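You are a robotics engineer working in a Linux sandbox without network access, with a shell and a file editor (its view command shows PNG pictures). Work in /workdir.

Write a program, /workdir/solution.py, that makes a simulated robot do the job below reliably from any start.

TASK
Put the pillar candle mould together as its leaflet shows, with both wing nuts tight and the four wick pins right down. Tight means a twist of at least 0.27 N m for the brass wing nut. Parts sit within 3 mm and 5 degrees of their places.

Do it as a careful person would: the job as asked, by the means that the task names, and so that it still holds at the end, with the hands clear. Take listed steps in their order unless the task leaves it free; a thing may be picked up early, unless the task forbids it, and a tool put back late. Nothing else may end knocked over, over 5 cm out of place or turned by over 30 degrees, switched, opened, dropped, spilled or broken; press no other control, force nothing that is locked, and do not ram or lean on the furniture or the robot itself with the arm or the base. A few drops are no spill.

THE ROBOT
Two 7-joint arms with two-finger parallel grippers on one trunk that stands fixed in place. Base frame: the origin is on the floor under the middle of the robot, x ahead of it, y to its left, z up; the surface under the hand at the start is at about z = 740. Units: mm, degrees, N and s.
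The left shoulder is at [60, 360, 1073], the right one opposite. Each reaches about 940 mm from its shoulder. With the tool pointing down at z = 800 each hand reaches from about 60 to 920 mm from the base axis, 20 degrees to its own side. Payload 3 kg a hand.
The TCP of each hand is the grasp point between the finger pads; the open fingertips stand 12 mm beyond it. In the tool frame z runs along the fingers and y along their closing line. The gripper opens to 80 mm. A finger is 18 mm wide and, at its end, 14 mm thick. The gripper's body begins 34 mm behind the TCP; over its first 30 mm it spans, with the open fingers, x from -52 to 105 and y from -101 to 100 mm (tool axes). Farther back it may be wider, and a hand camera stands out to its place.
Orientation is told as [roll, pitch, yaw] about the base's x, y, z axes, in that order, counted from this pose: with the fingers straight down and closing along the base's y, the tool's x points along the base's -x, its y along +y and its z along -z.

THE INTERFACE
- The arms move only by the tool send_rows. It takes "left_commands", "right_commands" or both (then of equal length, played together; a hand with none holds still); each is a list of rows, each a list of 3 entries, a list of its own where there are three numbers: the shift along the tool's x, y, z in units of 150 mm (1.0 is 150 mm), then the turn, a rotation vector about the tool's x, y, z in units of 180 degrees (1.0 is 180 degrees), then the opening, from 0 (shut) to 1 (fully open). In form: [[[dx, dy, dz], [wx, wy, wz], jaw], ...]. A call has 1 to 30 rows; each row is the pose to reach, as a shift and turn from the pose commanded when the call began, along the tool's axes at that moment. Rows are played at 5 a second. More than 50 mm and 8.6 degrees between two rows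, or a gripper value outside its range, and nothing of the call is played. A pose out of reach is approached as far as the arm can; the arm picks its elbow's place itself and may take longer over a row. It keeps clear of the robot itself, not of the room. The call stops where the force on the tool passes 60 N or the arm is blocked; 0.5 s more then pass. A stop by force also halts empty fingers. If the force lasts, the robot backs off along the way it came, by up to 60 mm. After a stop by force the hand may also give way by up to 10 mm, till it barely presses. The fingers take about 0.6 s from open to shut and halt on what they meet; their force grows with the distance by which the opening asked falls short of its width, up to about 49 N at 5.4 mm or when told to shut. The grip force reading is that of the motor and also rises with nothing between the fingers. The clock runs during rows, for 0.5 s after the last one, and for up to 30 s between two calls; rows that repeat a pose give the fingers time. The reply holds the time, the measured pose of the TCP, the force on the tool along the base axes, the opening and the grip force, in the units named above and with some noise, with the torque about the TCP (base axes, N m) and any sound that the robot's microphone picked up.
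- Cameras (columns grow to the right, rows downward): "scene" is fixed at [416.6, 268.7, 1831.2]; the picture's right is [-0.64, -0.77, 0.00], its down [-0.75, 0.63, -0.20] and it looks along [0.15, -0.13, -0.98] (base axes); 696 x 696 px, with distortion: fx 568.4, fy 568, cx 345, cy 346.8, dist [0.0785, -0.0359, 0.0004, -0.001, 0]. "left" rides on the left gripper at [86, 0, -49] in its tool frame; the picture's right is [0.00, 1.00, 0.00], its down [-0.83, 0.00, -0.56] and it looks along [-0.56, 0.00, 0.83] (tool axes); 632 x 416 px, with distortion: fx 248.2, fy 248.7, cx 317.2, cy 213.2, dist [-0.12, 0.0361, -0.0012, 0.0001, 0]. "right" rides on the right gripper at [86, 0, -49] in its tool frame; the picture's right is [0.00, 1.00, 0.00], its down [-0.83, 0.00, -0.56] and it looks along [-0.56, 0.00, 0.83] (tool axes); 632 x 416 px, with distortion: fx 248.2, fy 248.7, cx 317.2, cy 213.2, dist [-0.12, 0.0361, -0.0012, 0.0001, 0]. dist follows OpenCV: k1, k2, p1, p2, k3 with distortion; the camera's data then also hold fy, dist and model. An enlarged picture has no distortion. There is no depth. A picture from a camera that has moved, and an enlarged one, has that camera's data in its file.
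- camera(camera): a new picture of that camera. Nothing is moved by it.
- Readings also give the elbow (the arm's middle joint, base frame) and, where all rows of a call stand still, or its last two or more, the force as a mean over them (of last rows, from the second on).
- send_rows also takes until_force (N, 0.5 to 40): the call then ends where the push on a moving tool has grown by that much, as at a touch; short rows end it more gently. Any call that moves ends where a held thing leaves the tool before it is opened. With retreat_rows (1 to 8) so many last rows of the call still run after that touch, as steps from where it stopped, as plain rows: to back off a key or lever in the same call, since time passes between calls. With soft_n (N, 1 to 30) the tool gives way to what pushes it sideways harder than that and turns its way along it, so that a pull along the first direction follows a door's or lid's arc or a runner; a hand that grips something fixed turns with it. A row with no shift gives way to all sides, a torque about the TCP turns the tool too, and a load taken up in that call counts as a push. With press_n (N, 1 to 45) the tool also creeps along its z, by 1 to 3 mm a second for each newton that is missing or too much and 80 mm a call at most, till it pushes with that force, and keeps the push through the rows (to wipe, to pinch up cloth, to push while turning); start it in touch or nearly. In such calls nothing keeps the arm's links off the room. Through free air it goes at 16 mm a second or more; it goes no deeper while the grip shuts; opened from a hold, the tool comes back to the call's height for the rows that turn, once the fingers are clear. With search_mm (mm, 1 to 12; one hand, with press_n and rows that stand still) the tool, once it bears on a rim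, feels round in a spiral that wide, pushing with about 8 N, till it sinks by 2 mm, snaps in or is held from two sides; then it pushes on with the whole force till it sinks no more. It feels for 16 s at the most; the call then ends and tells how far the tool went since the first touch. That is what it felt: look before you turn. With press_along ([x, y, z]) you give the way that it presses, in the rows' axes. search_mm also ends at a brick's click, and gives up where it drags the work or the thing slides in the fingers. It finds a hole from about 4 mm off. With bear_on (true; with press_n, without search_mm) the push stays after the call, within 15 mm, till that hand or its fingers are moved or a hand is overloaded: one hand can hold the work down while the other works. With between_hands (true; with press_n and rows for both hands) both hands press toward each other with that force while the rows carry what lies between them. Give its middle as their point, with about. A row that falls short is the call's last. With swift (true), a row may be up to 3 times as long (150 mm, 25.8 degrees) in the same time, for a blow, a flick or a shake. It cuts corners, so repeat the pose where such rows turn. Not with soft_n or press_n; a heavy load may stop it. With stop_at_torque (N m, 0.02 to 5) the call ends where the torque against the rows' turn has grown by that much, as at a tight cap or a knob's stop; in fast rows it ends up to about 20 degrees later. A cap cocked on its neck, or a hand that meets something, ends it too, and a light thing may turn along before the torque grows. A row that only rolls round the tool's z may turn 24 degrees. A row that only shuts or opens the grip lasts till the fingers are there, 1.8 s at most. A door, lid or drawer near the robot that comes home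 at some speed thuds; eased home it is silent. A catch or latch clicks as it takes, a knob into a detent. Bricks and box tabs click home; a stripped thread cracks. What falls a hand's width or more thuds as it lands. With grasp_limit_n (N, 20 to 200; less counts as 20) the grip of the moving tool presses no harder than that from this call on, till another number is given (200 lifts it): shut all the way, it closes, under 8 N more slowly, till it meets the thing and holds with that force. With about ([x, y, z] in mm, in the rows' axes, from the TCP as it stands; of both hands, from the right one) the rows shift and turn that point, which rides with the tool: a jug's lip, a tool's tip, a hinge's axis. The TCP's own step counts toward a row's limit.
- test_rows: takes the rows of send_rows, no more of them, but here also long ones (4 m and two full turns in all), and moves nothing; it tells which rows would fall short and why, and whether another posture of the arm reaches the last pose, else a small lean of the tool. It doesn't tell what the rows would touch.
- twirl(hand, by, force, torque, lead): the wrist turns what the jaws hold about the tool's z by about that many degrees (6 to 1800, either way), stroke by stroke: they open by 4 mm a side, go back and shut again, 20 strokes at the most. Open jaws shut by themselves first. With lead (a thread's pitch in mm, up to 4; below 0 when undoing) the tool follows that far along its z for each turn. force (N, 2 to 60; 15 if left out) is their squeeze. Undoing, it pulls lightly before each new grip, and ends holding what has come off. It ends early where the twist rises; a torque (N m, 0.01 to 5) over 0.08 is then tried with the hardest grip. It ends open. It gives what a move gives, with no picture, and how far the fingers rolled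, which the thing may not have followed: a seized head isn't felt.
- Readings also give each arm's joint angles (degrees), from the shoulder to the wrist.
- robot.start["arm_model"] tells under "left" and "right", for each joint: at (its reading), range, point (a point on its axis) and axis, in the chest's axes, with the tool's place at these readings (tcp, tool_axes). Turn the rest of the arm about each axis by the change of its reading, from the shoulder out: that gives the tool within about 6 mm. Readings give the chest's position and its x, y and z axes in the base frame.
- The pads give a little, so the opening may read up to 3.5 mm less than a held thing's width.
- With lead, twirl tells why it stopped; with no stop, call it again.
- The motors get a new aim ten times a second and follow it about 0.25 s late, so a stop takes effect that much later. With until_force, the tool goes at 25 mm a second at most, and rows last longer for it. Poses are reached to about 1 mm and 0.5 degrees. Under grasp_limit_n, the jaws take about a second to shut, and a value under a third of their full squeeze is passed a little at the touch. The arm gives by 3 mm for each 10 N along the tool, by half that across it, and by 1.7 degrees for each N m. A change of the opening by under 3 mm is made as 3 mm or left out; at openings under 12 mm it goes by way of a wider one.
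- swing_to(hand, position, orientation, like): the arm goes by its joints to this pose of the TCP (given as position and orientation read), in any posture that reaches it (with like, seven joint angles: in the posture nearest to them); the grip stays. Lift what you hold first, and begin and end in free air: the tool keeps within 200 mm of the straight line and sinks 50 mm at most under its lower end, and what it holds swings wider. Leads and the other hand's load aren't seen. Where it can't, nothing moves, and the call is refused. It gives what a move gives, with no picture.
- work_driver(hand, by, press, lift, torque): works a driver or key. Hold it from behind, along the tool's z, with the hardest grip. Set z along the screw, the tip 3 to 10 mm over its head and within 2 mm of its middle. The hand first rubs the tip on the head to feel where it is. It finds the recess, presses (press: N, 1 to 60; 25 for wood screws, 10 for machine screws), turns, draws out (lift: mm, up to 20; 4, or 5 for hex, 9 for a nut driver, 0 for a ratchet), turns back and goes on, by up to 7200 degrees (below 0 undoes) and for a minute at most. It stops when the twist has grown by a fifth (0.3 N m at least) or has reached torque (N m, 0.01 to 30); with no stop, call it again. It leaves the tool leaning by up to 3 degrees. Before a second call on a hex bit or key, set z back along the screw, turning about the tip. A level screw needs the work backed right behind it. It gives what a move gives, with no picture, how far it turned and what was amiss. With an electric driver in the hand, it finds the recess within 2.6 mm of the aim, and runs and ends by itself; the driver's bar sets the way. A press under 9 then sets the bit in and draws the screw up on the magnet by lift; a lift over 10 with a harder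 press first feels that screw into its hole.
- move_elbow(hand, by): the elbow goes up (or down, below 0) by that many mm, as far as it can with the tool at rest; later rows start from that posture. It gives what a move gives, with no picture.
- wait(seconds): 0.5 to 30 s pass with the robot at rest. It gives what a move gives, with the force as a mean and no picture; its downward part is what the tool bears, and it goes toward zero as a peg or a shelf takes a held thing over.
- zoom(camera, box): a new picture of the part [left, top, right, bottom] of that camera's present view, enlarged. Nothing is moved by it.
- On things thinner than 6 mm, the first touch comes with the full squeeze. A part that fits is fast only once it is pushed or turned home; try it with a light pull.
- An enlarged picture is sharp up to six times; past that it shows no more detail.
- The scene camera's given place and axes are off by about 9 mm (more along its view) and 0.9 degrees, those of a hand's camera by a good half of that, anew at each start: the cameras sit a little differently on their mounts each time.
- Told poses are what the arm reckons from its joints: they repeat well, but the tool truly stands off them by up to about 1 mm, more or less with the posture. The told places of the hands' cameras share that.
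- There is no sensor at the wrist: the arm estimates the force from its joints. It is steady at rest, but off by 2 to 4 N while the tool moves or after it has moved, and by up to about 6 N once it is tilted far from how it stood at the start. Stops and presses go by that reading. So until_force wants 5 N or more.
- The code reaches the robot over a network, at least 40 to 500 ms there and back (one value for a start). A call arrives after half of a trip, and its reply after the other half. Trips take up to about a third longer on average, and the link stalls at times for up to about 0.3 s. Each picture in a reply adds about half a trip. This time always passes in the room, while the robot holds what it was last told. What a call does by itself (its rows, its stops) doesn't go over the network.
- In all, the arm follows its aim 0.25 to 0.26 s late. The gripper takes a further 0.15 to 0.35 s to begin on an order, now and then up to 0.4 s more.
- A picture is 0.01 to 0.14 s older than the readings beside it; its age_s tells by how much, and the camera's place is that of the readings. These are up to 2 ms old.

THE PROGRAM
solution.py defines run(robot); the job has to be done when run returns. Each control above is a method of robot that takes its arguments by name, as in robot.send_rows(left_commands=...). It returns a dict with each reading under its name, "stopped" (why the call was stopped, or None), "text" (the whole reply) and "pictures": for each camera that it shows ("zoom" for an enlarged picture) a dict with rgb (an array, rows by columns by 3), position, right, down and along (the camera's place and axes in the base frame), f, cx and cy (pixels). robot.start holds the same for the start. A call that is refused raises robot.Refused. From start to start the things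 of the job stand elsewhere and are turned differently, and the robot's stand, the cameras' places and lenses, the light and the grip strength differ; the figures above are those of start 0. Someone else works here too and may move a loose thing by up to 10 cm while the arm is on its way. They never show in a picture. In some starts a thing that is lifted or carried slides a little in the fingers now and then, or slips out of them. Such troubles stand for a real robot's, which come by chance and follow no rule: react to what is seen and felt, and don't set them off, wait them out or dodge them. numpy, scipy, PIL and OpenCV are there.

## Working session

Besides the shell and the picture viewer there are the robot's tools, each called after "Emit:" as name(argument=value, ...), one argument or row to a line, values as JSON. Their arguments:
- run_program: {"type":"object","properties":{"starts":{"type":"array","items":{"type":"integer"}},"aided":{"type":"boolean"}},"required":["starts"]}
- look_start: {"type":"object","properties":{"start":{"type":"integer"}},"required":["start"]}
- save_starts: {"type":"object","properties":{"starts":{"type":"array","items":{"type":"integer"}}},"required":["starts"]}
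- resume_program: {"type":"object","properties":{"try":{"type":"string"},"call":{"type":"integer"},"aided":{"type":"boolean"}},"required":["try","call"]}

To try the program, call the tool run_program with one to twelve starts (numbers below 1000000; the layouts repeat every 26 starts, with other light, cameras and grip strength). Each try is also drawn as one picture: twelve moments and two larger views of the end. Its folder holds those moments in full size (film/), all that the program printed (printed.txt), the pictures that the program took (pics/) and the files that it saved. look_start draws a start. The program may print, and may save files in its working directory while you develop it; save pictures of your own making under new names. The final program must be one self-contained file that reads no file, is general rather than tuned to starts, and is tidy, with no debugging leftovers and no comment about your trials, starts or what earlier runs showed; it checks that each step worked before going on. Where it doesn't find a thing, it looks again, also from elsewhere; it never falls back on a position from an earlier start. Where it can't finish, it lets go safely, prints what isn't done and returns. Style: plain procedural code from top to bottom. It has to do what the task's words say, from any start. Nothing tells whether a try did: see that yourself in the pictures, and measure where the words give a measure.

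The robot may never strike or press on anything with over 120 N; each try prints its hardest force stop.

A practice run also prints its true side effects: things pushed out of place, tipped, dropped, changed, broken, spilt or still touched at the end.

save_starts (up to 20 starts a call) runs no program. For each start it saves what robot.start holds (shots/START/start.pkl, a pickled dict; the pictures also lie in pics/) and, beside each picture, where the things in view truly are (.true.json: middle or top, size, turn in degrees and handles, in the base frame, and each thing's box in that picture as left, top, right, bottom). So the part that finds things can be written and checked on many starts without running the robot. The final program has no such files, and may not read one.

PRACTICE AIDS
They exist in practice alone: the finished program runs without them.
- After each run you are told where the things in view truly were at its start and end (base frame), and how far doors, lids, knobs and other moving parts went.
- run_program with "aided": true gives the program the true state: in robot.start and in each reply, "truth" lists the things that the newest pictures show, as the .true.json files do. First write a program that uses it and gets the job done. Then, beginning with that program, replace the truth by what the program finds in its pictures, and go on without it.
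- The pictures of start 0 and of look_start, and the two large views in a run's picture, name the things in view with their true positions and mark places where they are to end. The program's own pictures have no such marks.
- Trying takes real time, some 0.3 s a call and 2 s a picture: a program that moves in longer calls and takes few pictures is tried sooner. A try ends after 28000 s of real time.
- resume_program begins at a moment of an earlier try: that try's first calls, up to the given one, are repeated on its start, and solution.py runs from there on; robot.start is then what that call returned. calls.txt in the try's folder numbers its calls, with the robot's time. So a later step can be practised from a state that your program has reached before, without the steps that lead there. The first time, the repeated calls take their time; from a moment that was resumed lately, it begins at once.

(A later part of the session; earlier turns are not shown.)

View /workdir/dev/m.png

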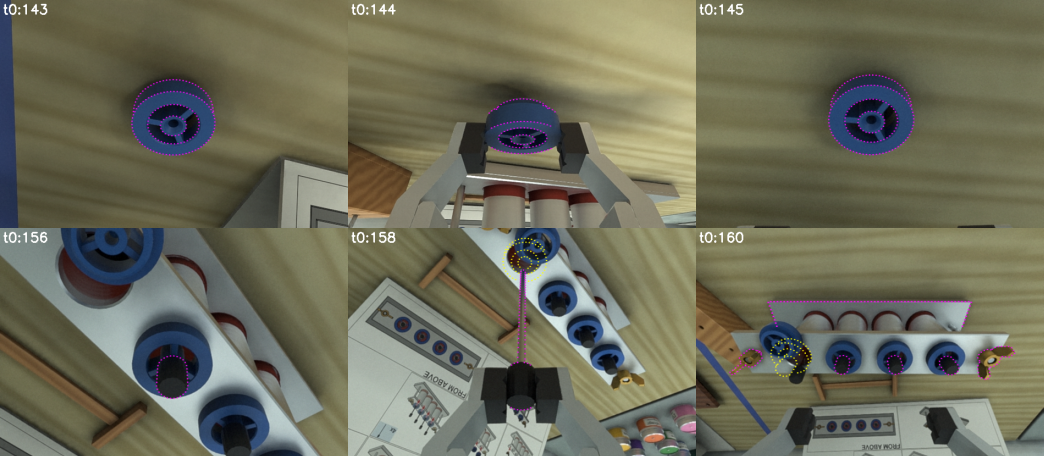

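```bash
cd /workdir/dev; ls; wc -l p*.py x_hook.py x_run.py; cat mk.sh
```

```text
a.png
b.png
bak7
bak8
bak9
base.py
cal0.npy
cal0.py
de.py
di.py
e1.py
e2.py
e_tmp.py
fit.py
fm.py
fv.py
guide.png
h0.png
h1.png
h2.png
hand.py
lg.sh
ll.sh
lr.sh
m.png
m1.png
mc.py
mc1.txt
mc2.txt
meas.py
mk.sh
mont.py
off.py
old_p6.py
p1_core.py
p2_vision.py
p3_find.py
p4_plan.py
p5_survey.py
p6_handle.py
p7_build.py
p8_main.py
plan.py
plate.png
plug.png
q.py
rt.py
rv.py
slips.py
sm.sh
st.py
st1.pkl
st10.pkl
st11.pkl
st12.pkl
st13.pkl
st14.pkl
st15.pkl
st2.pkl
st26.pkl
st3.pkl
st4.pkl
st5.pkl
st6.pkl
st7.pkl
st8.pkl
st9.pkl
sub.py
t.py
t1.py
t10.py
t11.py
t12.py
t13.py
t14.py
t15.py
t16.py
t17.py
t18.py
t2.py
t3.py
t30.py
t31.py
t4.py
t5.py
t6.py
t7.py
t8.py
t9.py
tube.png
tw.py
x_drop.py
x_hook.py
x_p.py
x_run.py
x_run_plugs.py
x_survey.py
x_t.py
   292 p1_core.py
   251 p2_vision.py
    67 p3_find.py
   214 p4_plan.py
   134 p5_survey.py
   491 p6_handle.py
   301 p7_build.py
   181 p8_main.py
    40 plan.py
    93 x_hook.py
    52 x_run.py
  2116 total
#!/bin/sh
cd /workdir/dev; cat p[0-9]_*.py "$@" > ../solution.py; python3 -m pyflakes ../solution.py 2>/dev/null | head; python3 -c "import ast;ast.parse(open('/workdir/solution.py').read())"
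```

```bash
cd /workdir/dev; cat p1_core.py
```

```text
"""Puts the pillar candle mould together: plugs, tubes, top plate, wing nuts, pin guides, wick pins.

Lengths are in mm and angles in degrees. A pose is a pair (position, rotation matrix) in the base
frame. The tool's attitude is (yaw, tilt, roll): a positive tilt lifts the hand's camera.
"""
from types import SimpleNamespace

import cv2
import numpy as np
from scipy.optimize import least_squares
from scipy.spatial.transform import Rotation

S = SimpleNamespace()  # what is known of the robot and the table

UP = np.array([0.0, 0.0, 1.0])
SHOULDER = {"left": np.array([60.0, 360.0, 1073.0]), "right": np.array([60.0, -360.0, 1073.0])}
FULL_STRETCH = 716.0  # from shoulder to wrist
SIDE = {"left": 1, "right": -1}
OTHER = {"left": "right", "right": "left"}
PARK = {"left": np.array([380.0, 520.0, 1100.0]), "right": np.array([380.0, -520.0, 1100.0])}

SEATS = (-81.0, -27.0, 27.0, 81.0)  # along the stand, from its middle
RODS = (-128.0, 128.0)
OWN_ROD = {"left": RODS[0], "right": RODS[1]}
HOLES = (-63.0, -21.0, 21.0, 63.0)  # along the pin holder
STAND_TOP, ROD_TOP, PLATE_ON_REST = 16.0, 113.0, 20.0  # above the table
TUBE_HEIGHT, PLATE_WIDTH, PLATE_THICK = 70.0, 52.0, 8.0
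PIN_LENGTH, PIN_IN_HOLDER, HOLDER_TOP = 116.0, 5.0, 40.0
THREAD_PITCH = 1.25
NUT_OPENING, WING_PLAY = 26.0, 48.0  # fingers set squarely beside the wings of a nut turn so far before they touch
NUT_CAGE = 20.0  # at this opening a nut cannot slip out sideways
TIGHT, TIGHT_ENOUGH = 0.6, 0.42  # N m: the aim, and the least twist that a nut has to bear at rest
TIP = 12.0  # from the TCP to the finger tips
GRIP_HEIGHT = {"plug": 18.5, "tube": 58.0, "plate": 13.0, "nut": 15.0, "guide": 19.5, "pin": 114.0}  # TCP over foot
WIDTH = {"plug": 46.0, "tube": 43.0, "plate": 28.0, "nut": 39.0, "guide": 37.5, "pin": 13.0}  # where they are gripped
FALLS_UPRIGHT = {"plug": 48, "tube": 12, "plate": 15, "nut": 36, "guide": 48, "pin": 0}  # let go with less lean than this, a part stands up
LOOKS_NEARER = {"plug": 1.1, "plate": 1.7}  # to the camera, by so much, when held
ASKEW = 22.0  # the closing fingers straighten a round part that leans less than this
KEYED = ("plate", "nut")  # these are gripped along their own x
PLACES = {"plug": SEATS, "tube": SEATS, "plate": (0.0,), "nut": RODS, "guide": SEATS, "pin": SEATS}  # the leaflet's order
HOME = {"plug": 12.0, "tube": 25.0, "plate": 95.0, "nut": 103.0, "guide": 97.4, "pin": 13.0}  # foot over table, in place
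ENTRY = {"plug": 4.0, "tube": 9.0, "plate": 18.0, "nut": 10.0, "guide": 6.0, "pin": 99.4}  # how far each part goes in
LATER = {"nut": 8.5, "pin": 22.0}  # these are let go so far short, then screwed or pressed home
HIGHEST = {"plug": 1.0, "tube": 5.0}  # a part that stops higher over its place, or else 3 mm, stands on a rim
HOST = {"tube": "plug", "nut": "plate", "guide": "plate", "pin": "guide"}
PATCH = {"plug": 21.0, "tube": 24.0, "plate": 10.0, "nut": 11.0, "guide": 17.0, "pin": 7.0}  # radius of its colour
SEEN_AT = {"plug": 10.0, "tube": TUBE_HEIGHT, "nut": 9.0, "guide": 13.0, "pin": 113.0}  # heights of their tell-tales


class Trouble(Exception):
    """A step went wrong; the message says how."""


# ---------------------------------------------------------------- geometry

def vec(*values):
    return np.array(values, float)


def turn(axes, angles):
    return Rotation.from_euler(axes, angles, degrees=True).as_matrix()


def wrap(angle, period=360):
    return (angle + period / 2) % period - period / 2


def heading(direction):
    return np.degrees(np.arctan2(direction[1], direction[0]))


def length(v):
    return np.linalg.norm(v, axis=-1)


def frame(attitude):
    return turn("z", attitude[0]) @ np.diag([-1.0, 1.0, -1.0]) @ turn("YX", attitude[1:])


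def carry(pose, points):
    return np.asarray(points, float) @ pose[1].T + pose[0]


def chain(first, second):
    return carry(first, second[0]), first[1] @ second[1]


def inverse(pose):
    return -pose[0] @ pose[1], pose[1].T


def upright(position, yaw=0.0):
    return np.array(position, float), turn("z", yaw)


def lean(pose):
    return np.degrees(np.arccos(np.clip(pose[1][2, 2], -1, 1)))


def ring(radius, z, x=0.0):
    a = np.radians(np.arange(0, 360, 6))
    return np.column_stack([x + radius * np.cos(a), radius * np.sin(a), np.full(len(a), z)])


def drum(radius, low, high, x=0.0):
    return np.vstack([ring(radius, low, x), ring(radius, high, x)])


def block(xs, ys, zs):
    return np.array([(x, y, z) for x in xs for y in ys for z in zs], float)


def wing(side):
    rim = [(7.3, 1.4), (13.9, 4.1), (19.8, 14.0), (17.7, 20.7), (12.1, 19.7), (7.5, 11.7)]
    return np.array([(side * x, y, z) for x, z in rim for y in (-1.8, 1.8)])


def shape_of(solids, marks=(), shades=None):
    """Convex solids, convex marks on their top or bottom, and whether each mark is lighter (1) or darker (-1) inside."""
    return SimpleNamespace(solids=list(solids), marks=list(marks), shades=list(shades or [0] * len(marks)))


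SHAPES = {  # each has its origin under its middle
    "plug": shape_of([drum(23, 1, 13), np.vstack([drum(18.7, 13, 19.5), ring(16.4, 22)])],
                     [ring(16.2, 22), ring(2.3, 0)]),
    "tube": shape_of([drum(21.8, 0, 70)], [ring(21.8, 70), ring(19.1, 69.2), ring(19.1, 0.8)], [1, -1, 0]),
    "guide": shape_of([drum(19.1, 6, 15.1), drum(14.5, 1, 6)],
                      [ring(19.1, 15.1), ring(11.9, 14.5), ring(6, 15.1), ring(11.9, 0.5), ring(2.4, 0)]),
    "pin": shape_of([np.vstack([drum(6.85, 101, 114.3), drum(5.8, 99.4, PIN_LENGTH)]), drum(1.85, 3, 99)]),
    "nut": shape_of([drum(7.9, 0, 11), wing(1), wing(-1)]),
    "plate": shape_of([], [block((-142, 142), (-26, 26), (PLATE_THICK,))]
                      + [ring(15.5, PLATE_THICK, x) for x in SEATS]),
    "stand": shape_of([], [block((-147.8, 147.8), (-36.8, 36.8), (STAND_TOP,))]
                      + [ring(3, ROD_TOP, x) for x in RODS] + [ring(24.5, STAND_TOP, x) for x in SEATS]),
    "leaflet": shape_of([], [np.array([(x, *edge) for x in (-212.0, 212.0) for edge in ((0, 4), (145, 260))])]),
}


# ---------------------------------------------------------------- moving the arms

def reading(hand, name):
    return np.array(S.reply[hand + "_" + name], float)


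def tool_pose(hand):
    return reading(hand, "position"), turn("xyz", reading(hand, "orientation")) @ frame((0, 0, 0))


def bearing(hand, position):
    return heading(position - SHOULDER[hand])


def tool_attitude(hand):
    """The measured attitude, with the yaw unwrapped as the wrist joint has it."""
    position, axes = tool_pose(hand)
    rough = bearing(hand, position) + SIDE[hand] * reading(hand, "joint angles")[6]
    yaw = rough + wrap(heading(-axes[:, 0]) - rough)
    tilt, roll, _ = Rotation.from_matrix(frame((yaw, 0, 0)).T @ axes).as_euler("YXZ", degrees=True)
    return vec(yaw, tilt, roll)


def resync(hand):
    S.at[hand], S.att[hand] = reading(hand, "position"), tool_attitude(hand)


def send(hand, rows, **options):
    S.reply = S.robot.send_rows(**{hand + "_commands": rows}, **options)
    return S.reply["stopped"]


def row(shift, rotation, opening):
    return [(np.asarray(shift) / 150).tolist(), (np.asarray(rotation) / 180).tolist(), float(opening) / 80]


def move(hand, position=None, attitude=None, step=45.0, swing=8.0, rest=1, **options):
    """Goes straight to a pose. Returns why the arm stopped early, or None."""
    goal = S.at[hand] if position is None else np.array(position, float)
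    end = S.att[hand] if attitude is None else np.array(attitude, float)
    while True:
        start, begin = S.at[hand], S.att[hand]
        axes = frame(begin)
        count = int(max(1, np.ceil(length(goal - start) / step), np.ceil(length(end - begin) / swing)))
        rows = []
        for k in range(1, min(count, 20) + 1):
            S.at[hand], S.att[hand] = start + (goal - start) * k / count, begin + (end - begin) * k / count
            rotation = Rotation.from_matrix(axes.T @ frame(S.att[hand])).as_rotvec(degrees=True)
            rows.append(row((S.at[hand] - start) @ axes, rotation, S.jaw[hand]))
        stopped = send(hand, rows + rows[-1:] * rest, **options)
        off, askew = reading(hand, "position") - S.at[hand], tool_attitude(hand) - S.att[hand]
        free = reading(hand, "contact_force")[2] < 5
        if stopped or free and (length(off) > 2.5 or length(askew) > 1.5):
            resync(hand)
        elif free:
            S.at[hand], S.att[hand] = S.at[hand] + 0.4 * off, S.att[hand] + 0.4 * askew
        if not stopped and length(off) > 12:
            stopped = "fell short"
        if stopped or count <= 20:
            return stopped


def set_jaws(hand, opening, **options):
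    S.jaw[hand] = opening
    send(hand, [row((0, 0, 0), (0, 0, 0), opening)] * 3, **options)
    return float(reading(hand, "opening"))


def pause(seconds=0.5):
    S.reply = S.robot.wait(seconds=seconds)


# ---------------------------------------------------------------- pictures

def camera_pose(picture):
    axes = np.column_stack([picture["right"], picture["down"], picture["along"]])
    return np.array(picture["position"], float), Rotation.from_matrix(axes).as_matrix()


def nudged(pose, change):
    return chain(pose, (change[:3], Rotation.from_rotvec(change[3:], degrees=True).as_matrix()))


def project(view, points, eye=None):
    x, y, z = carry(inverse(eye or view.eye), np.atleast_2d(points)).T
    x, y = x / np.maximum(z, 5), y / np.maximum(z, 5)
    k1, k2, p1, p2, k3 = view.lens.get("dist", np.zeros(5))
    r2 = np.minimum(x * x + y * y, 9)
    gain = 1 + r2 * (k1 + r2 * (k2 + r2 * k3))
    u = x * gain + 2 * p1 * x * y + p2 * (r2 + 2 * x * x)
    v = y * gain + 2 * p2 * x * y + p1 * (r2 + 2 * y * y)
    lens = view.lens
    return np.column_stack([lens["f"] * u + lens["cx"], lens.get("fy", lens["f"]) * v + lens["cy"]])


def fingers(opening):
    pieces = [block((-22, 22), np.linspace(-100, 100, 9), (-36, -60))]
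    for side in (-1, 1):
        def across(*offsets):
            return [side * (opening / 2 + offset) for offset in offsets]
        pieces.append(block((-9, 9), across(0, 14), (-6, TIP)))
        pieces.append(np.vstack([block((-9, 9), across(7, 14), (-6,)), block((-11, 11), across(8, 26), (-25, -35))]))
    return pieces


def cover(view, pieces, grow):
    """The mask of the pixels that these convex pieces cover, grown by some pixels."""
    mask = np.zeros(view.rgb.shape[:2], np.uint8)
    for piece in pieces:
        cv2.fillConvexPoly(mask, cv2.convexHull(np.int32(project(view, piece).clip(-5000, 5000).round())), 1)
    kernel = np.ones((2 * abs(grow) + 1,) * 2, np.uint8)
    return (cv2.dilate if grow > 0 else cv2.erode)(mask, kernel) > 0


def look(hand, points=None, margin=0.0):
    """A picture from a hand's camera, enlarged to the points and a margin round them if given."""
    if points is None:
        picture = S.robot.camera(camera=hand)["pictures"][hand]
    else:
        eye = nudged(chain(tool_pose(hand), S.mount[hand]), S.mount_error[hand])
        pixels = project(SimpleNamespace(eye=eye, lens=S.lens[hand]), points)
        size = vec(*S.lens[hand]["rgb"].shape[1::-1])
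        scale = S.lens[hand]["f"] / length(np.atleast_2d(points) - eye[0]).min()
        low, high = (pixels.min(0) - margin * scale).clip(0, size), (pixels.max(0) + margin * scale).clip(0, size)
        half = size / 2 * np.clip(max(*(high - low) / size, scale / 4.5), 0.2, 0.98)
        middle = ((low + high) / 2).clip(half, size - half)
        box = [int(round(v)) for v in np.r_[middle - half, middle + half]]
        picture = S.robot.zoom(camera=hand, box=box)["pictures"]["zoom"]
    told = camera_pose(picture)
    view = SimpleNamespace(hand=hand, lens=picture, rgb=picture["rgb"], told=told,
                           eye=nudged(told, S.mount_error[hand]), tool=chain(told, inverse(S.mount[hand])))
    view.soft = cv2.GaussianBlur(np.float32(view.rgb), (0, 0), 0.8)
    own = [carry(view.tool, piece) for piece in fingers(reading(hand, "opening"))]
    view.hidden = cover(view, own, int(picture["f"] / (90 if hand in S.calibrated else 25)))
    return view


def aim(hand, target, distance, attitude):
    """Where the tool has to be for its camera to face the target from that distance."""
    eye, axes = S.mount[hand]
    return target - frame(attitude) @ (eye + distance * (axes[:, 2] - 0.1 * axes[:, 1]))


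def begin(robot):
    S.robot, S.reply, S.table = robot, robot.start, 740.0
    S.at, S.att, S.jaw, S.lens, S.mount, S.mount_error, S.wood = ({} for _ in range(7))
    S.calibrated, S.parts, S.scenery, S.balked, S.tight = set(), [], [], [], False
    S.setbacks, S.dice = 0, np.random.default_rng(0)  # after setbacks other ways get a chance
    for hand in SIDE:
        resync(hand)
        S.jaw[hand] = 80.0
        S.lens[hand] = robot.start["pictures"][hand]
        S.mount[hand] = chain(inverse(tool_pose(hand)), camera_pose(S.lens[hand]))
        S.mount_error[hand] = np.zeros(6)
```

```bash
cd /workdir/dev; cat p2_vision.py p3_find.py
```

```text
# ---------------------------------------------------------------- fitting shapes to pictures

def outline(view, shape, pose, blockers):
    """Points on the shape's visible edges, in its own frame, their outward normals in the picture and shades."""
    hidden, eye = view.hidden | cover(view, blockers, 3), carry(inverse(pose), view.eye[0])
    marks = [(mark, shade) for mark, shade in zip(shape.marks, shape.shades) if (eye[2] < mark[0, 2]) == (mark[0, 2] < 2)]
    inner = cover(view, [carry(pose, solid) for solid in shape.solids], -2)
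    inner |= cover(view, [carry(pose, mark) for mark, _ in marks], 1)
    points, normals, shades = [np.zeros((0, 3))], [np.zeros((0, 2))], [np.zeros(0)]
    for piece, shade in [(solid, None) for solid in shape.solids] + marks:
        corners = project(view, carry(pose, piece)).clip(-5000, 5000)
        order = cv2.convexHull(np.float32(corners), returnPoints=False).ravel()
        order = np.r_[order, order[0]]
        way = np.r_[0, np.cumsum(length(np.diff(corners[order], axis=0)))]
        stops = np.linspace(0, way[-1], int(np.clip(way[-1] / 6, 14, 140)), endpoint=False) + 1
        here, ahead = (np.column_stack([np.interp(stops + d, way, c) for c in piece[order].T]) for d in (0, 0.5))
        pixels = project(view, carry(pose, here))
        along = project(view, carry(pose, ahead)) - pixels
        keep = (pixels > 4).all(1) & (pixels < vec(*hidden.shape[::-1]) - 5).all(1) & (length(along) > 1e-6)
        u, v = np.int32(pixels[keep].round()).T
        keep[keep] = ~(hidden[v, u] | (inner[v, u] & (shade is None)))
        points.append(here[keep])
        normals.append(along[keep, ::-1] * (1, -1) / length(along[keep])[:, None])
        shades.append(np.full(keep.sum(), shade or 0))
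    return np.vstack(points), np.vstack(normals), np.concatenate(shades)


def sample(image, pixels):
    pixels = np.float32(pixels)
    return cv2.remap(image, pixels[..., 0], pixels[..., 1], cv2.INTER_LINEAR, borderMode=cv2.BORDER_REPLICATE)


def contrast(image, pixels, normals, shades):
    """The strength of an edge across these normals, relative to the brightness there."""
    outside, inside = sample(image, pixels + 0.7 * normals), sample(image, pixels - 0.7 * normals)
    step = inside - outside
    return length(step) / (length(inside + outside) / 2 + 60) * np.where(step[..., 2] * shades >= 0, 1, 0.4)


def best_shift(view, pixels, normals, shades, reach):
    """The shift of an outline, within reach, that lays it best on the picture's edges, and how well it does."""
    step = max(reach / 16, 1.0)
    image = cv2.GaussianBlur(view.soft, (0, 0), 0.6 * step)
    shifts = np.mgrid[-16:17, -16:17].reshape(2, -1).T * step
    shifts = shifts[length(shifts) <= reach]
    votes = np.sqrt(contrast(image, pixels + shifts[:, None], normals * step, shades)).mean(1)
    votes *= 1 - 0.08 * (length(shifts) / reach) ** 2
    return shifts[votes.argmax()], votes.max()


def scale_at(view, points):
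    """Pixels to the millimetre."""
    return view.lens["f"] / abs((points.mean(0) - view.eye[0]).dot(view.eye[1][:, 2]))


def support(views, shape, pose, blockers, reach):
    """How well the pictures' edges bear out a shape within reach of a pose."""
    votes = 0
    for view in views:
        edge, normals, shades = outline(view, shape, pose, blockers)
        if len(edge) >= 10:
            edge = carry(pose, edge)
            votes += best_shift(view, project(view, edge), normals, shades, reach * scale_at(view, edge))[1]
    return votes


def nearest_edges(view, pixels, normals, shades, reach):
    """Where the picture has an edge across each outline point, and whether it has one."""
    steps = np.arange(-reach - 0.5, reach + 0.6, 0.5)
    line = pixels[:, None] + steps[:, None] * normals[:, None]
    along = (normals[:, ::-1] * (1, -1))[:, None]
    strength = sum(contrast(view.soft, line + k * along, normals[:, None], shades[:, None]) for k in (-1.5, 0, 1.5)) / 3
    before, middle, after = strength[:, :-2], strength[:, 1:-1], strength[:, 2:]
    peaks = middle * (middle >= before) * (middle > after) * np.exp(-0.7 * (steps[1:-1] / reach) ** 2)
    best = np.arange(len(pixels)), peaks.argmax(1)
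    bend = np.minimum(before[best] - 2 * middle[best] + after[best], -1e-9)
    offset = steps[1:-1][best[1]] + np.clip(0.25 * (before[best] - after[best]) / bend, -0.5, 0.5)
    edges = pixels + offset[:, None] * normals
    lengthwise = contrast(view.soft, edges[:, None], along, 0)[:, 0]
    return edges, (peaks[best] > 0.016) & (lengthwise < 0.6 * middle[best])


def misfit(match, pose, eye=None):
    view, points, normals, edges = match
    return ((project(view, carry(pose, points), eye) - edges) * normals).sum(1)


def soften(errors, scale):
    return np.sign(errors) * scale * np.sqrt(np.log1p((errors / scale) ** 2))


def fit(views, shape, guess, spread, reach=0.0, blockers=(), axes=np.eye(3)):
    """Fits a shape's pose to the edges in some pictures.

    spread says how far the guess may be off along and about the axes, reach how far to search first.
    Returns the pose, the share of the outline that lies on edges, and the matched edges.
    """
    def posed(change):
        change = change * spread
        return guess[0] + axes @ change[:3], Rotation.from_rotvec(axes @ change[3:], degrees=True).as_matrix() @ guess[1]

    change, spread = np.zeros(6), np.array(spread, float)
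    for window in [0] * bool(reach) + [9, 6, 4, 2.5, 2.5]:
        matches, total = [], 0
        for view in views:
            points, normals, shades = outline(view, shape, posed(change), blockers)
            if len(points) < 10:
                continue
            pixels, total = project(view, carry(posed(change), points)), total + len(points)
            if window:
                edges, found = nearest_edges(view, pixels, normals, shades, window)
            else:
                shift, _ = best_shift(view, pixels, normals, shades, reach * scale_at(view, carry(guess, points)))
                edges, found = pixels + shift, slice(None)
            matches.append((view, points[found], normals[found], edges[found]))
        if total < 10:
            return guess, 0.0, []

        def errors(trial):
            misfits = np.concatenate([misfit(match, posed(trial)) for match in matches])
            return np.r_[soften(misfits, max(window / 4, 0.7) if window else 20) * np.sqrt(100 / total), trial]
        change = least_squares(errors, change, method="lm", x_scale="jac", max_nfev=120).x
    pose = posed(change)
    return pose, sum((abs(misfit(match, pose)) < 1.5).sum() for match in matches) / total, matches


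# ---------------------------------------------------------------- searching the table

CELL = 2.0
GRID = np.stack(np.meshgrid(np.arange(248, 1060, CELL), np.arange(-400, 760, CELL), indexing="ij"), -1)


def from_above(view, height):
    """The picture laid out on a level plane above the table, as log colours, and where it is seen."""
    points = np.dstack([GRID, np.full(GRID.shape[:2], S.table + height)])
    pixels = project(view, points.reshape(-1, 3)).reshape(GRID.shape)
    inside = (pixels > 1).all(2) & (pixels < vec(*view.hidden.shape[::-1]) - 2).all(2)
    inside &= (points - view.eye[0]) @ view.eye[1][:, 2] > 40
    steep = length(GRID - view.eye[0][:2]) < 1.25 * (view.eye[0][2] - S.table - height)
    return np.log(sample(view.soft, pixels) + 12), inside & steep & (sample(np.float32(view.hidden), pixels) == 0)


def hues(view, tone):
    """How much redder, bluer and brighter than the table top these log colours are."""
    r, g, b = np.moveaxis(tone - S.wood[view.hand], -1, 0)
    return r - g, b - (r + g) / 2, (r + g + b) / 3


def ramp(values, low, high):
    return np.float32(np.clip((values - low) / (high - low), 0, 1))


def colour_match(kind, red, blue, bright):
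    """How well these hues suit a kind of thing: red rubber, blue plastic, brass, a pin's black knob, or else grey."""
    if kind == "plug":
        return ramp(red, 0.35, 0.6) * ramp(-bright, 0.1, 0.4)
    if kind == "guide":
        return ramp(blue - red, 0.6, 1.0)
    if kind == "nut":
        return ramp(-blue - 0.5 * red.clip(0), 0.12, 0.35) * ramp(-red, -0.45, -0.3)
    if kind == "pin":
        return ramp(-bright, 0.7, 1.1) * ramp(-abs(blue - red - 0.38), -0.45, -0.25)
    return ramp(blue - red, 0.12, 0.28) * ramp(bright, -0.7, -0.4)


def learn_wood(view):
    tone, seen = from_above(view, 0)
    S.wood[view.hand] = np.median(tone[seen & (GRID[..., 0] < 750) & (abs(GRID[..., 1] - 150) < 300)], axis=0)


def mosaic(views, height, cue):
    """The mean of a colour cue over the pictures that show each place, and where any does."""
    total, count = 0, 0
    for view in views:
        tone, seen = from_above(view, height)
        total, count = total + seen * cue(*hues(view, tone)), count + seen
    return total / np.maximum(count, 1), count > 0


def on_bench(right=70, left=10):
    """The mask of the places between the tape and the table's left edge, with these margins beyond them."""
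    across = (GRID - S.bench[0][:2]) @ S.bench[1][:2, 1]
    return (across > -right) & (across < S.bench_width + left)


def best_match(maps, patterns, yaws, allowed):
    """Where some weighted areas, one set for each map, cover the most, as (score, xy, yaw)."""
    maps = [cv2.resize(np.float32(cue), None, fx=0.5, fy=0.5, interpolation=cv2.INTER_AREA) for cue in maps]
    found = []
    for yaw in yaws:
        u, v = (np.mgrid[-58:59, -58:59].transpose(1, 2, 0) * 2 * CELL @ turn("z", yaw)[:2, :2]).transpose(2, 0, 1)
        kernels = [sum(weight * area / max(area.sum(), 1) for area, weight in areas) for areas in patterns(u, v)]
        score = allowed[::2, ::2] * sum(cv2.filter2D(cue, -1, np.float32(kernel)) for cue, kernel in zip(maps, kernels))
        i, j = np.unravel_index(score.argmax(), score.shape)
        found.append((float(score[i, j]), GRID[2 * i, 2 * j] + CELL / 2, yaw))
    return max(found, key=lambda match: match[0])


def find_bar(views, kind, top):
    """The best place for the stand, the plate or the leaflet's foot with its top that high, as (score, pose)."""
    half, thick = {"stand": ((148, 37), STAND_TOP), "plate": ((142, 26), PLATE_THICK), "leaflet": ((210, 6), top)}[kind]
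    grey, seen = mosaic(views, top, lambda *hue: colour_match(kind, *hue))

    def patterns(u, v):
        u, beyond, v = abs(u), (v > 0) & (kind == "leaflet"), abs(v)
        body = (u < half[0]) & (v < half[1])
        holes = (np.hypot(abs(u[..., None] - SEATS).min(2), v) < 13) & (kind == "plate")
        ends, sides = (u < half[0] + 16) & (v < half[1]) & ~body, (u < half[0]) & (v < half[1] + 14) & ~body
        return [[(body & ~holes, 1.0), (ends, -0.3), (sides & ~beyond, -0.7), (holes, -0.5)]]
    yaws, allowed = range(-180, 0, 2), on_bench()
    if kind == "leaflet":  # it faces the robot from behind the stand
        yaws = heading(S.bench[1][:, 0]) + np.arange(-100, -79, 2)
        allowed = on_bench(-280, -280) & (GRID[..., 0] > S.stand[0][0] + 60)
    score, xy, yaw = best_match([np.where(seen, grey, 0.4)], patterns, yaws, allowed)
    return score, upright([*xy, S.table + top - thick], yaw)


def find_bench(views):
    """The work place: a pose on the tape with x along it, and the width from there to the table's edge."""
    tape, seen = mosaic(views, 0, lambda red, blue, bright: ramp(blue - red, 0.4, 0.7))
    wood, _ = mosaic(views, 0, lambda red, blue, bright: ramp(-abs(blue - red), -0.25, -0.15))

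    def profile(cue, yaw):
        bins = np.int32((GRID[seen] - (650, 0)) @ turn("z", yaw)[:2, 1] / 4 + 200.5).clip(0, 449)
        return np.bincount(bins, cue[seen], 450) / np.maximum(np.bincount(bins, minlength=450), 200)

    def stripes(yaw):
        across = np.convolve(profile(tape, yaw), np.ones(3) / 3, "same")
        return (across - np.maximum(np.roll(across, 5), np.roll(across, -5)))[:260]
    yaw = max(np.arange(-25, 25.1, 0.5), key=lambda angle: stripes(angle).max())
    middle = stripes(yaw).argmax()
    bare = profile(wood, yaw)[middle:]
    width = 4 * (np.convolve(bare, np.r_[-np.ones(10), np.ones(10)], "same")[125:].argmax() + 125)
    return upright(vec(650, 0, S.table) + turn("z", yaw)[:, 1] * 4 * (middle - 200), yaw), width


def rods(stand):
    return [carry(stand, drum(4, STAND_TOP, ROD_TOP - 9, x)) for x in RODS]


def solve_mount(hand, matches, stand, stand_spread):
    """Finds how a camera truly sits on its hand, from the stand's edges in several pictures."""
    def errors(x):
        pose = chain(stand, upright(x[6:9], x[9]))
        misfits = [soften(misfit(m, pose, nudged(m[0].told, x[:6])), 0.8) * np.sqrt(30 / len(m[1])) for m in matches]
        return np.r_[np.concatenate(misfits), x[:6] / vec(5, 5, 8, 0.6, 0.6, 0.6) / 2, x[6:] / stand_spread / 2]
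    x = least_squares(errors, np.zeros(10), x_scale="jac").x
    S.mount_error[hand] = x[:6]
    return chain(stand, upright(x[6:9], x[9]))


def average(image, inner, outer, sector=None):
    """The mean of a map over a ring round each cell, or over one eighth of that ring."""
    reach = int(outer / CELL) + 1
    x, y = np.mgrid[-reach:reach + 1, -reach:reach + 1] * CELL
    kernel = (np.hypot(x, y) >= inner) & (np.hypot(x, y) < outer)
    if sector is not None:
        kernel &= abs(wrap(heading((x, y)) - 45 * sector)) < 30
    return cv2.filter2D(np.float32(image), -1, np.float32(kernel / kernel.sum()))


def likeness(view, kind):
    """A map of how much each place looks like a part of this kind as it is laid out, and where it can tell."""
    tone, seen = from_above(view, SEEN_AT[kind])
    red, blue, bright = hues(view, tone)
    cue = colour_match(kind, red, blue, bright)
    if kind == "plug":
        score = average(cue, 0, 20) - average(cue, 31, 37)
    elif kind == "guide":
        score = np.sort([average(cue, 11, 18, k) for k in range(8)], axis=0)[1] - average(cue, 25, 31)
    elif kind == "tube":
        cue = bright + 0.7 * (blue - red)
        rims = [average(cue, 19, 22.5, k) - average(cue, 11, 16, k) for k in range(8)]
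        score = ramp(np.min(rims, axis=0), 0.1, 0.8) * ramp(-average(bright, 0, 14), 0.3, 0.7)
        score *= ramp(-average(red, 0, 14), -0.3, -0.15)
    elif kind == "nut":
        score = 2.2 * (average(cue, 0, 17) - 1.5 * average(cue, 26, 34))
    else:
        score = average(cue, 0, 6) - average(cue, 13, 18)
    return score.clip(0, 1), average(seen, 0, 14 if kind == "pin" else 26) > 0.99


def likeness_map(views, kind):
    scores, seen = np.swapaxes([likeness(view, kind) for view in views], 0, 1)
    return (scores * seen).sum(0) / np.maximum(seen.sum(0), 1.5) * on_bench(110)


def spot(views, kind):
    """The places that look like a part of this kind in these pictures, as (score, xy), best first."""
    score, found = likeness_map(views, kind), []
    while score.max() > 0.15 and len(found) < 12:
        best = np.unravel_index(score.argmax(), score.shape)
        apart = length(GRID - GRID[best])
        weights = (score - 0.7 * score[best]).clip(0) * (apart < 14)
        found.append((float(score[best]), np.tensordot(weights, GRID, 2) / weights.sum()))
        score[apart < 30] = 0
    return found


def find_holder(views):
    """The best place for the pin holder, an orange block under a row of knobs, as (score, pose)."""
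    knobs = cv2.dilate(likeness_map(views, "pin"), np.ones((9, 9)))
    orange, seen = mosaic(views, HOLDER_TOP, lambda red, blue, bright: ramp(red - blue, 0.08, 0.22) * ramp(bright, -0.9, -0.7))

    def patterns(u, v):
        body, holes = (abs(u) < 85) & (abs(v) < 22), np.hypot(abs(u[..., None] - HOLES).min(2), v) < 5
        return [(body, 1.0), ((abs(u) < 105) & (abs(v) < 42) & ~body, -1.0)], [(holes, 0.7)]
    score, xy, yaw = best_match([orange, knobs], patterns, range(-180, 0, 2), on_bench())
    return score, upright([*xy, S.table], yaw)


def pins_in_holder(views):
    """For each hole of the holder, how well a pin's knob is seen over it and where, as (score, xy)."""
    knobs = spot(views, "pin")
    holes = [carry(S.holder, (x, 0, 0))[:2] for x in HOLES]
    return [next((knob for knob in knobs if length(knob[1] - hole) < 14), (0.0, hole)) for hole in holes]
```

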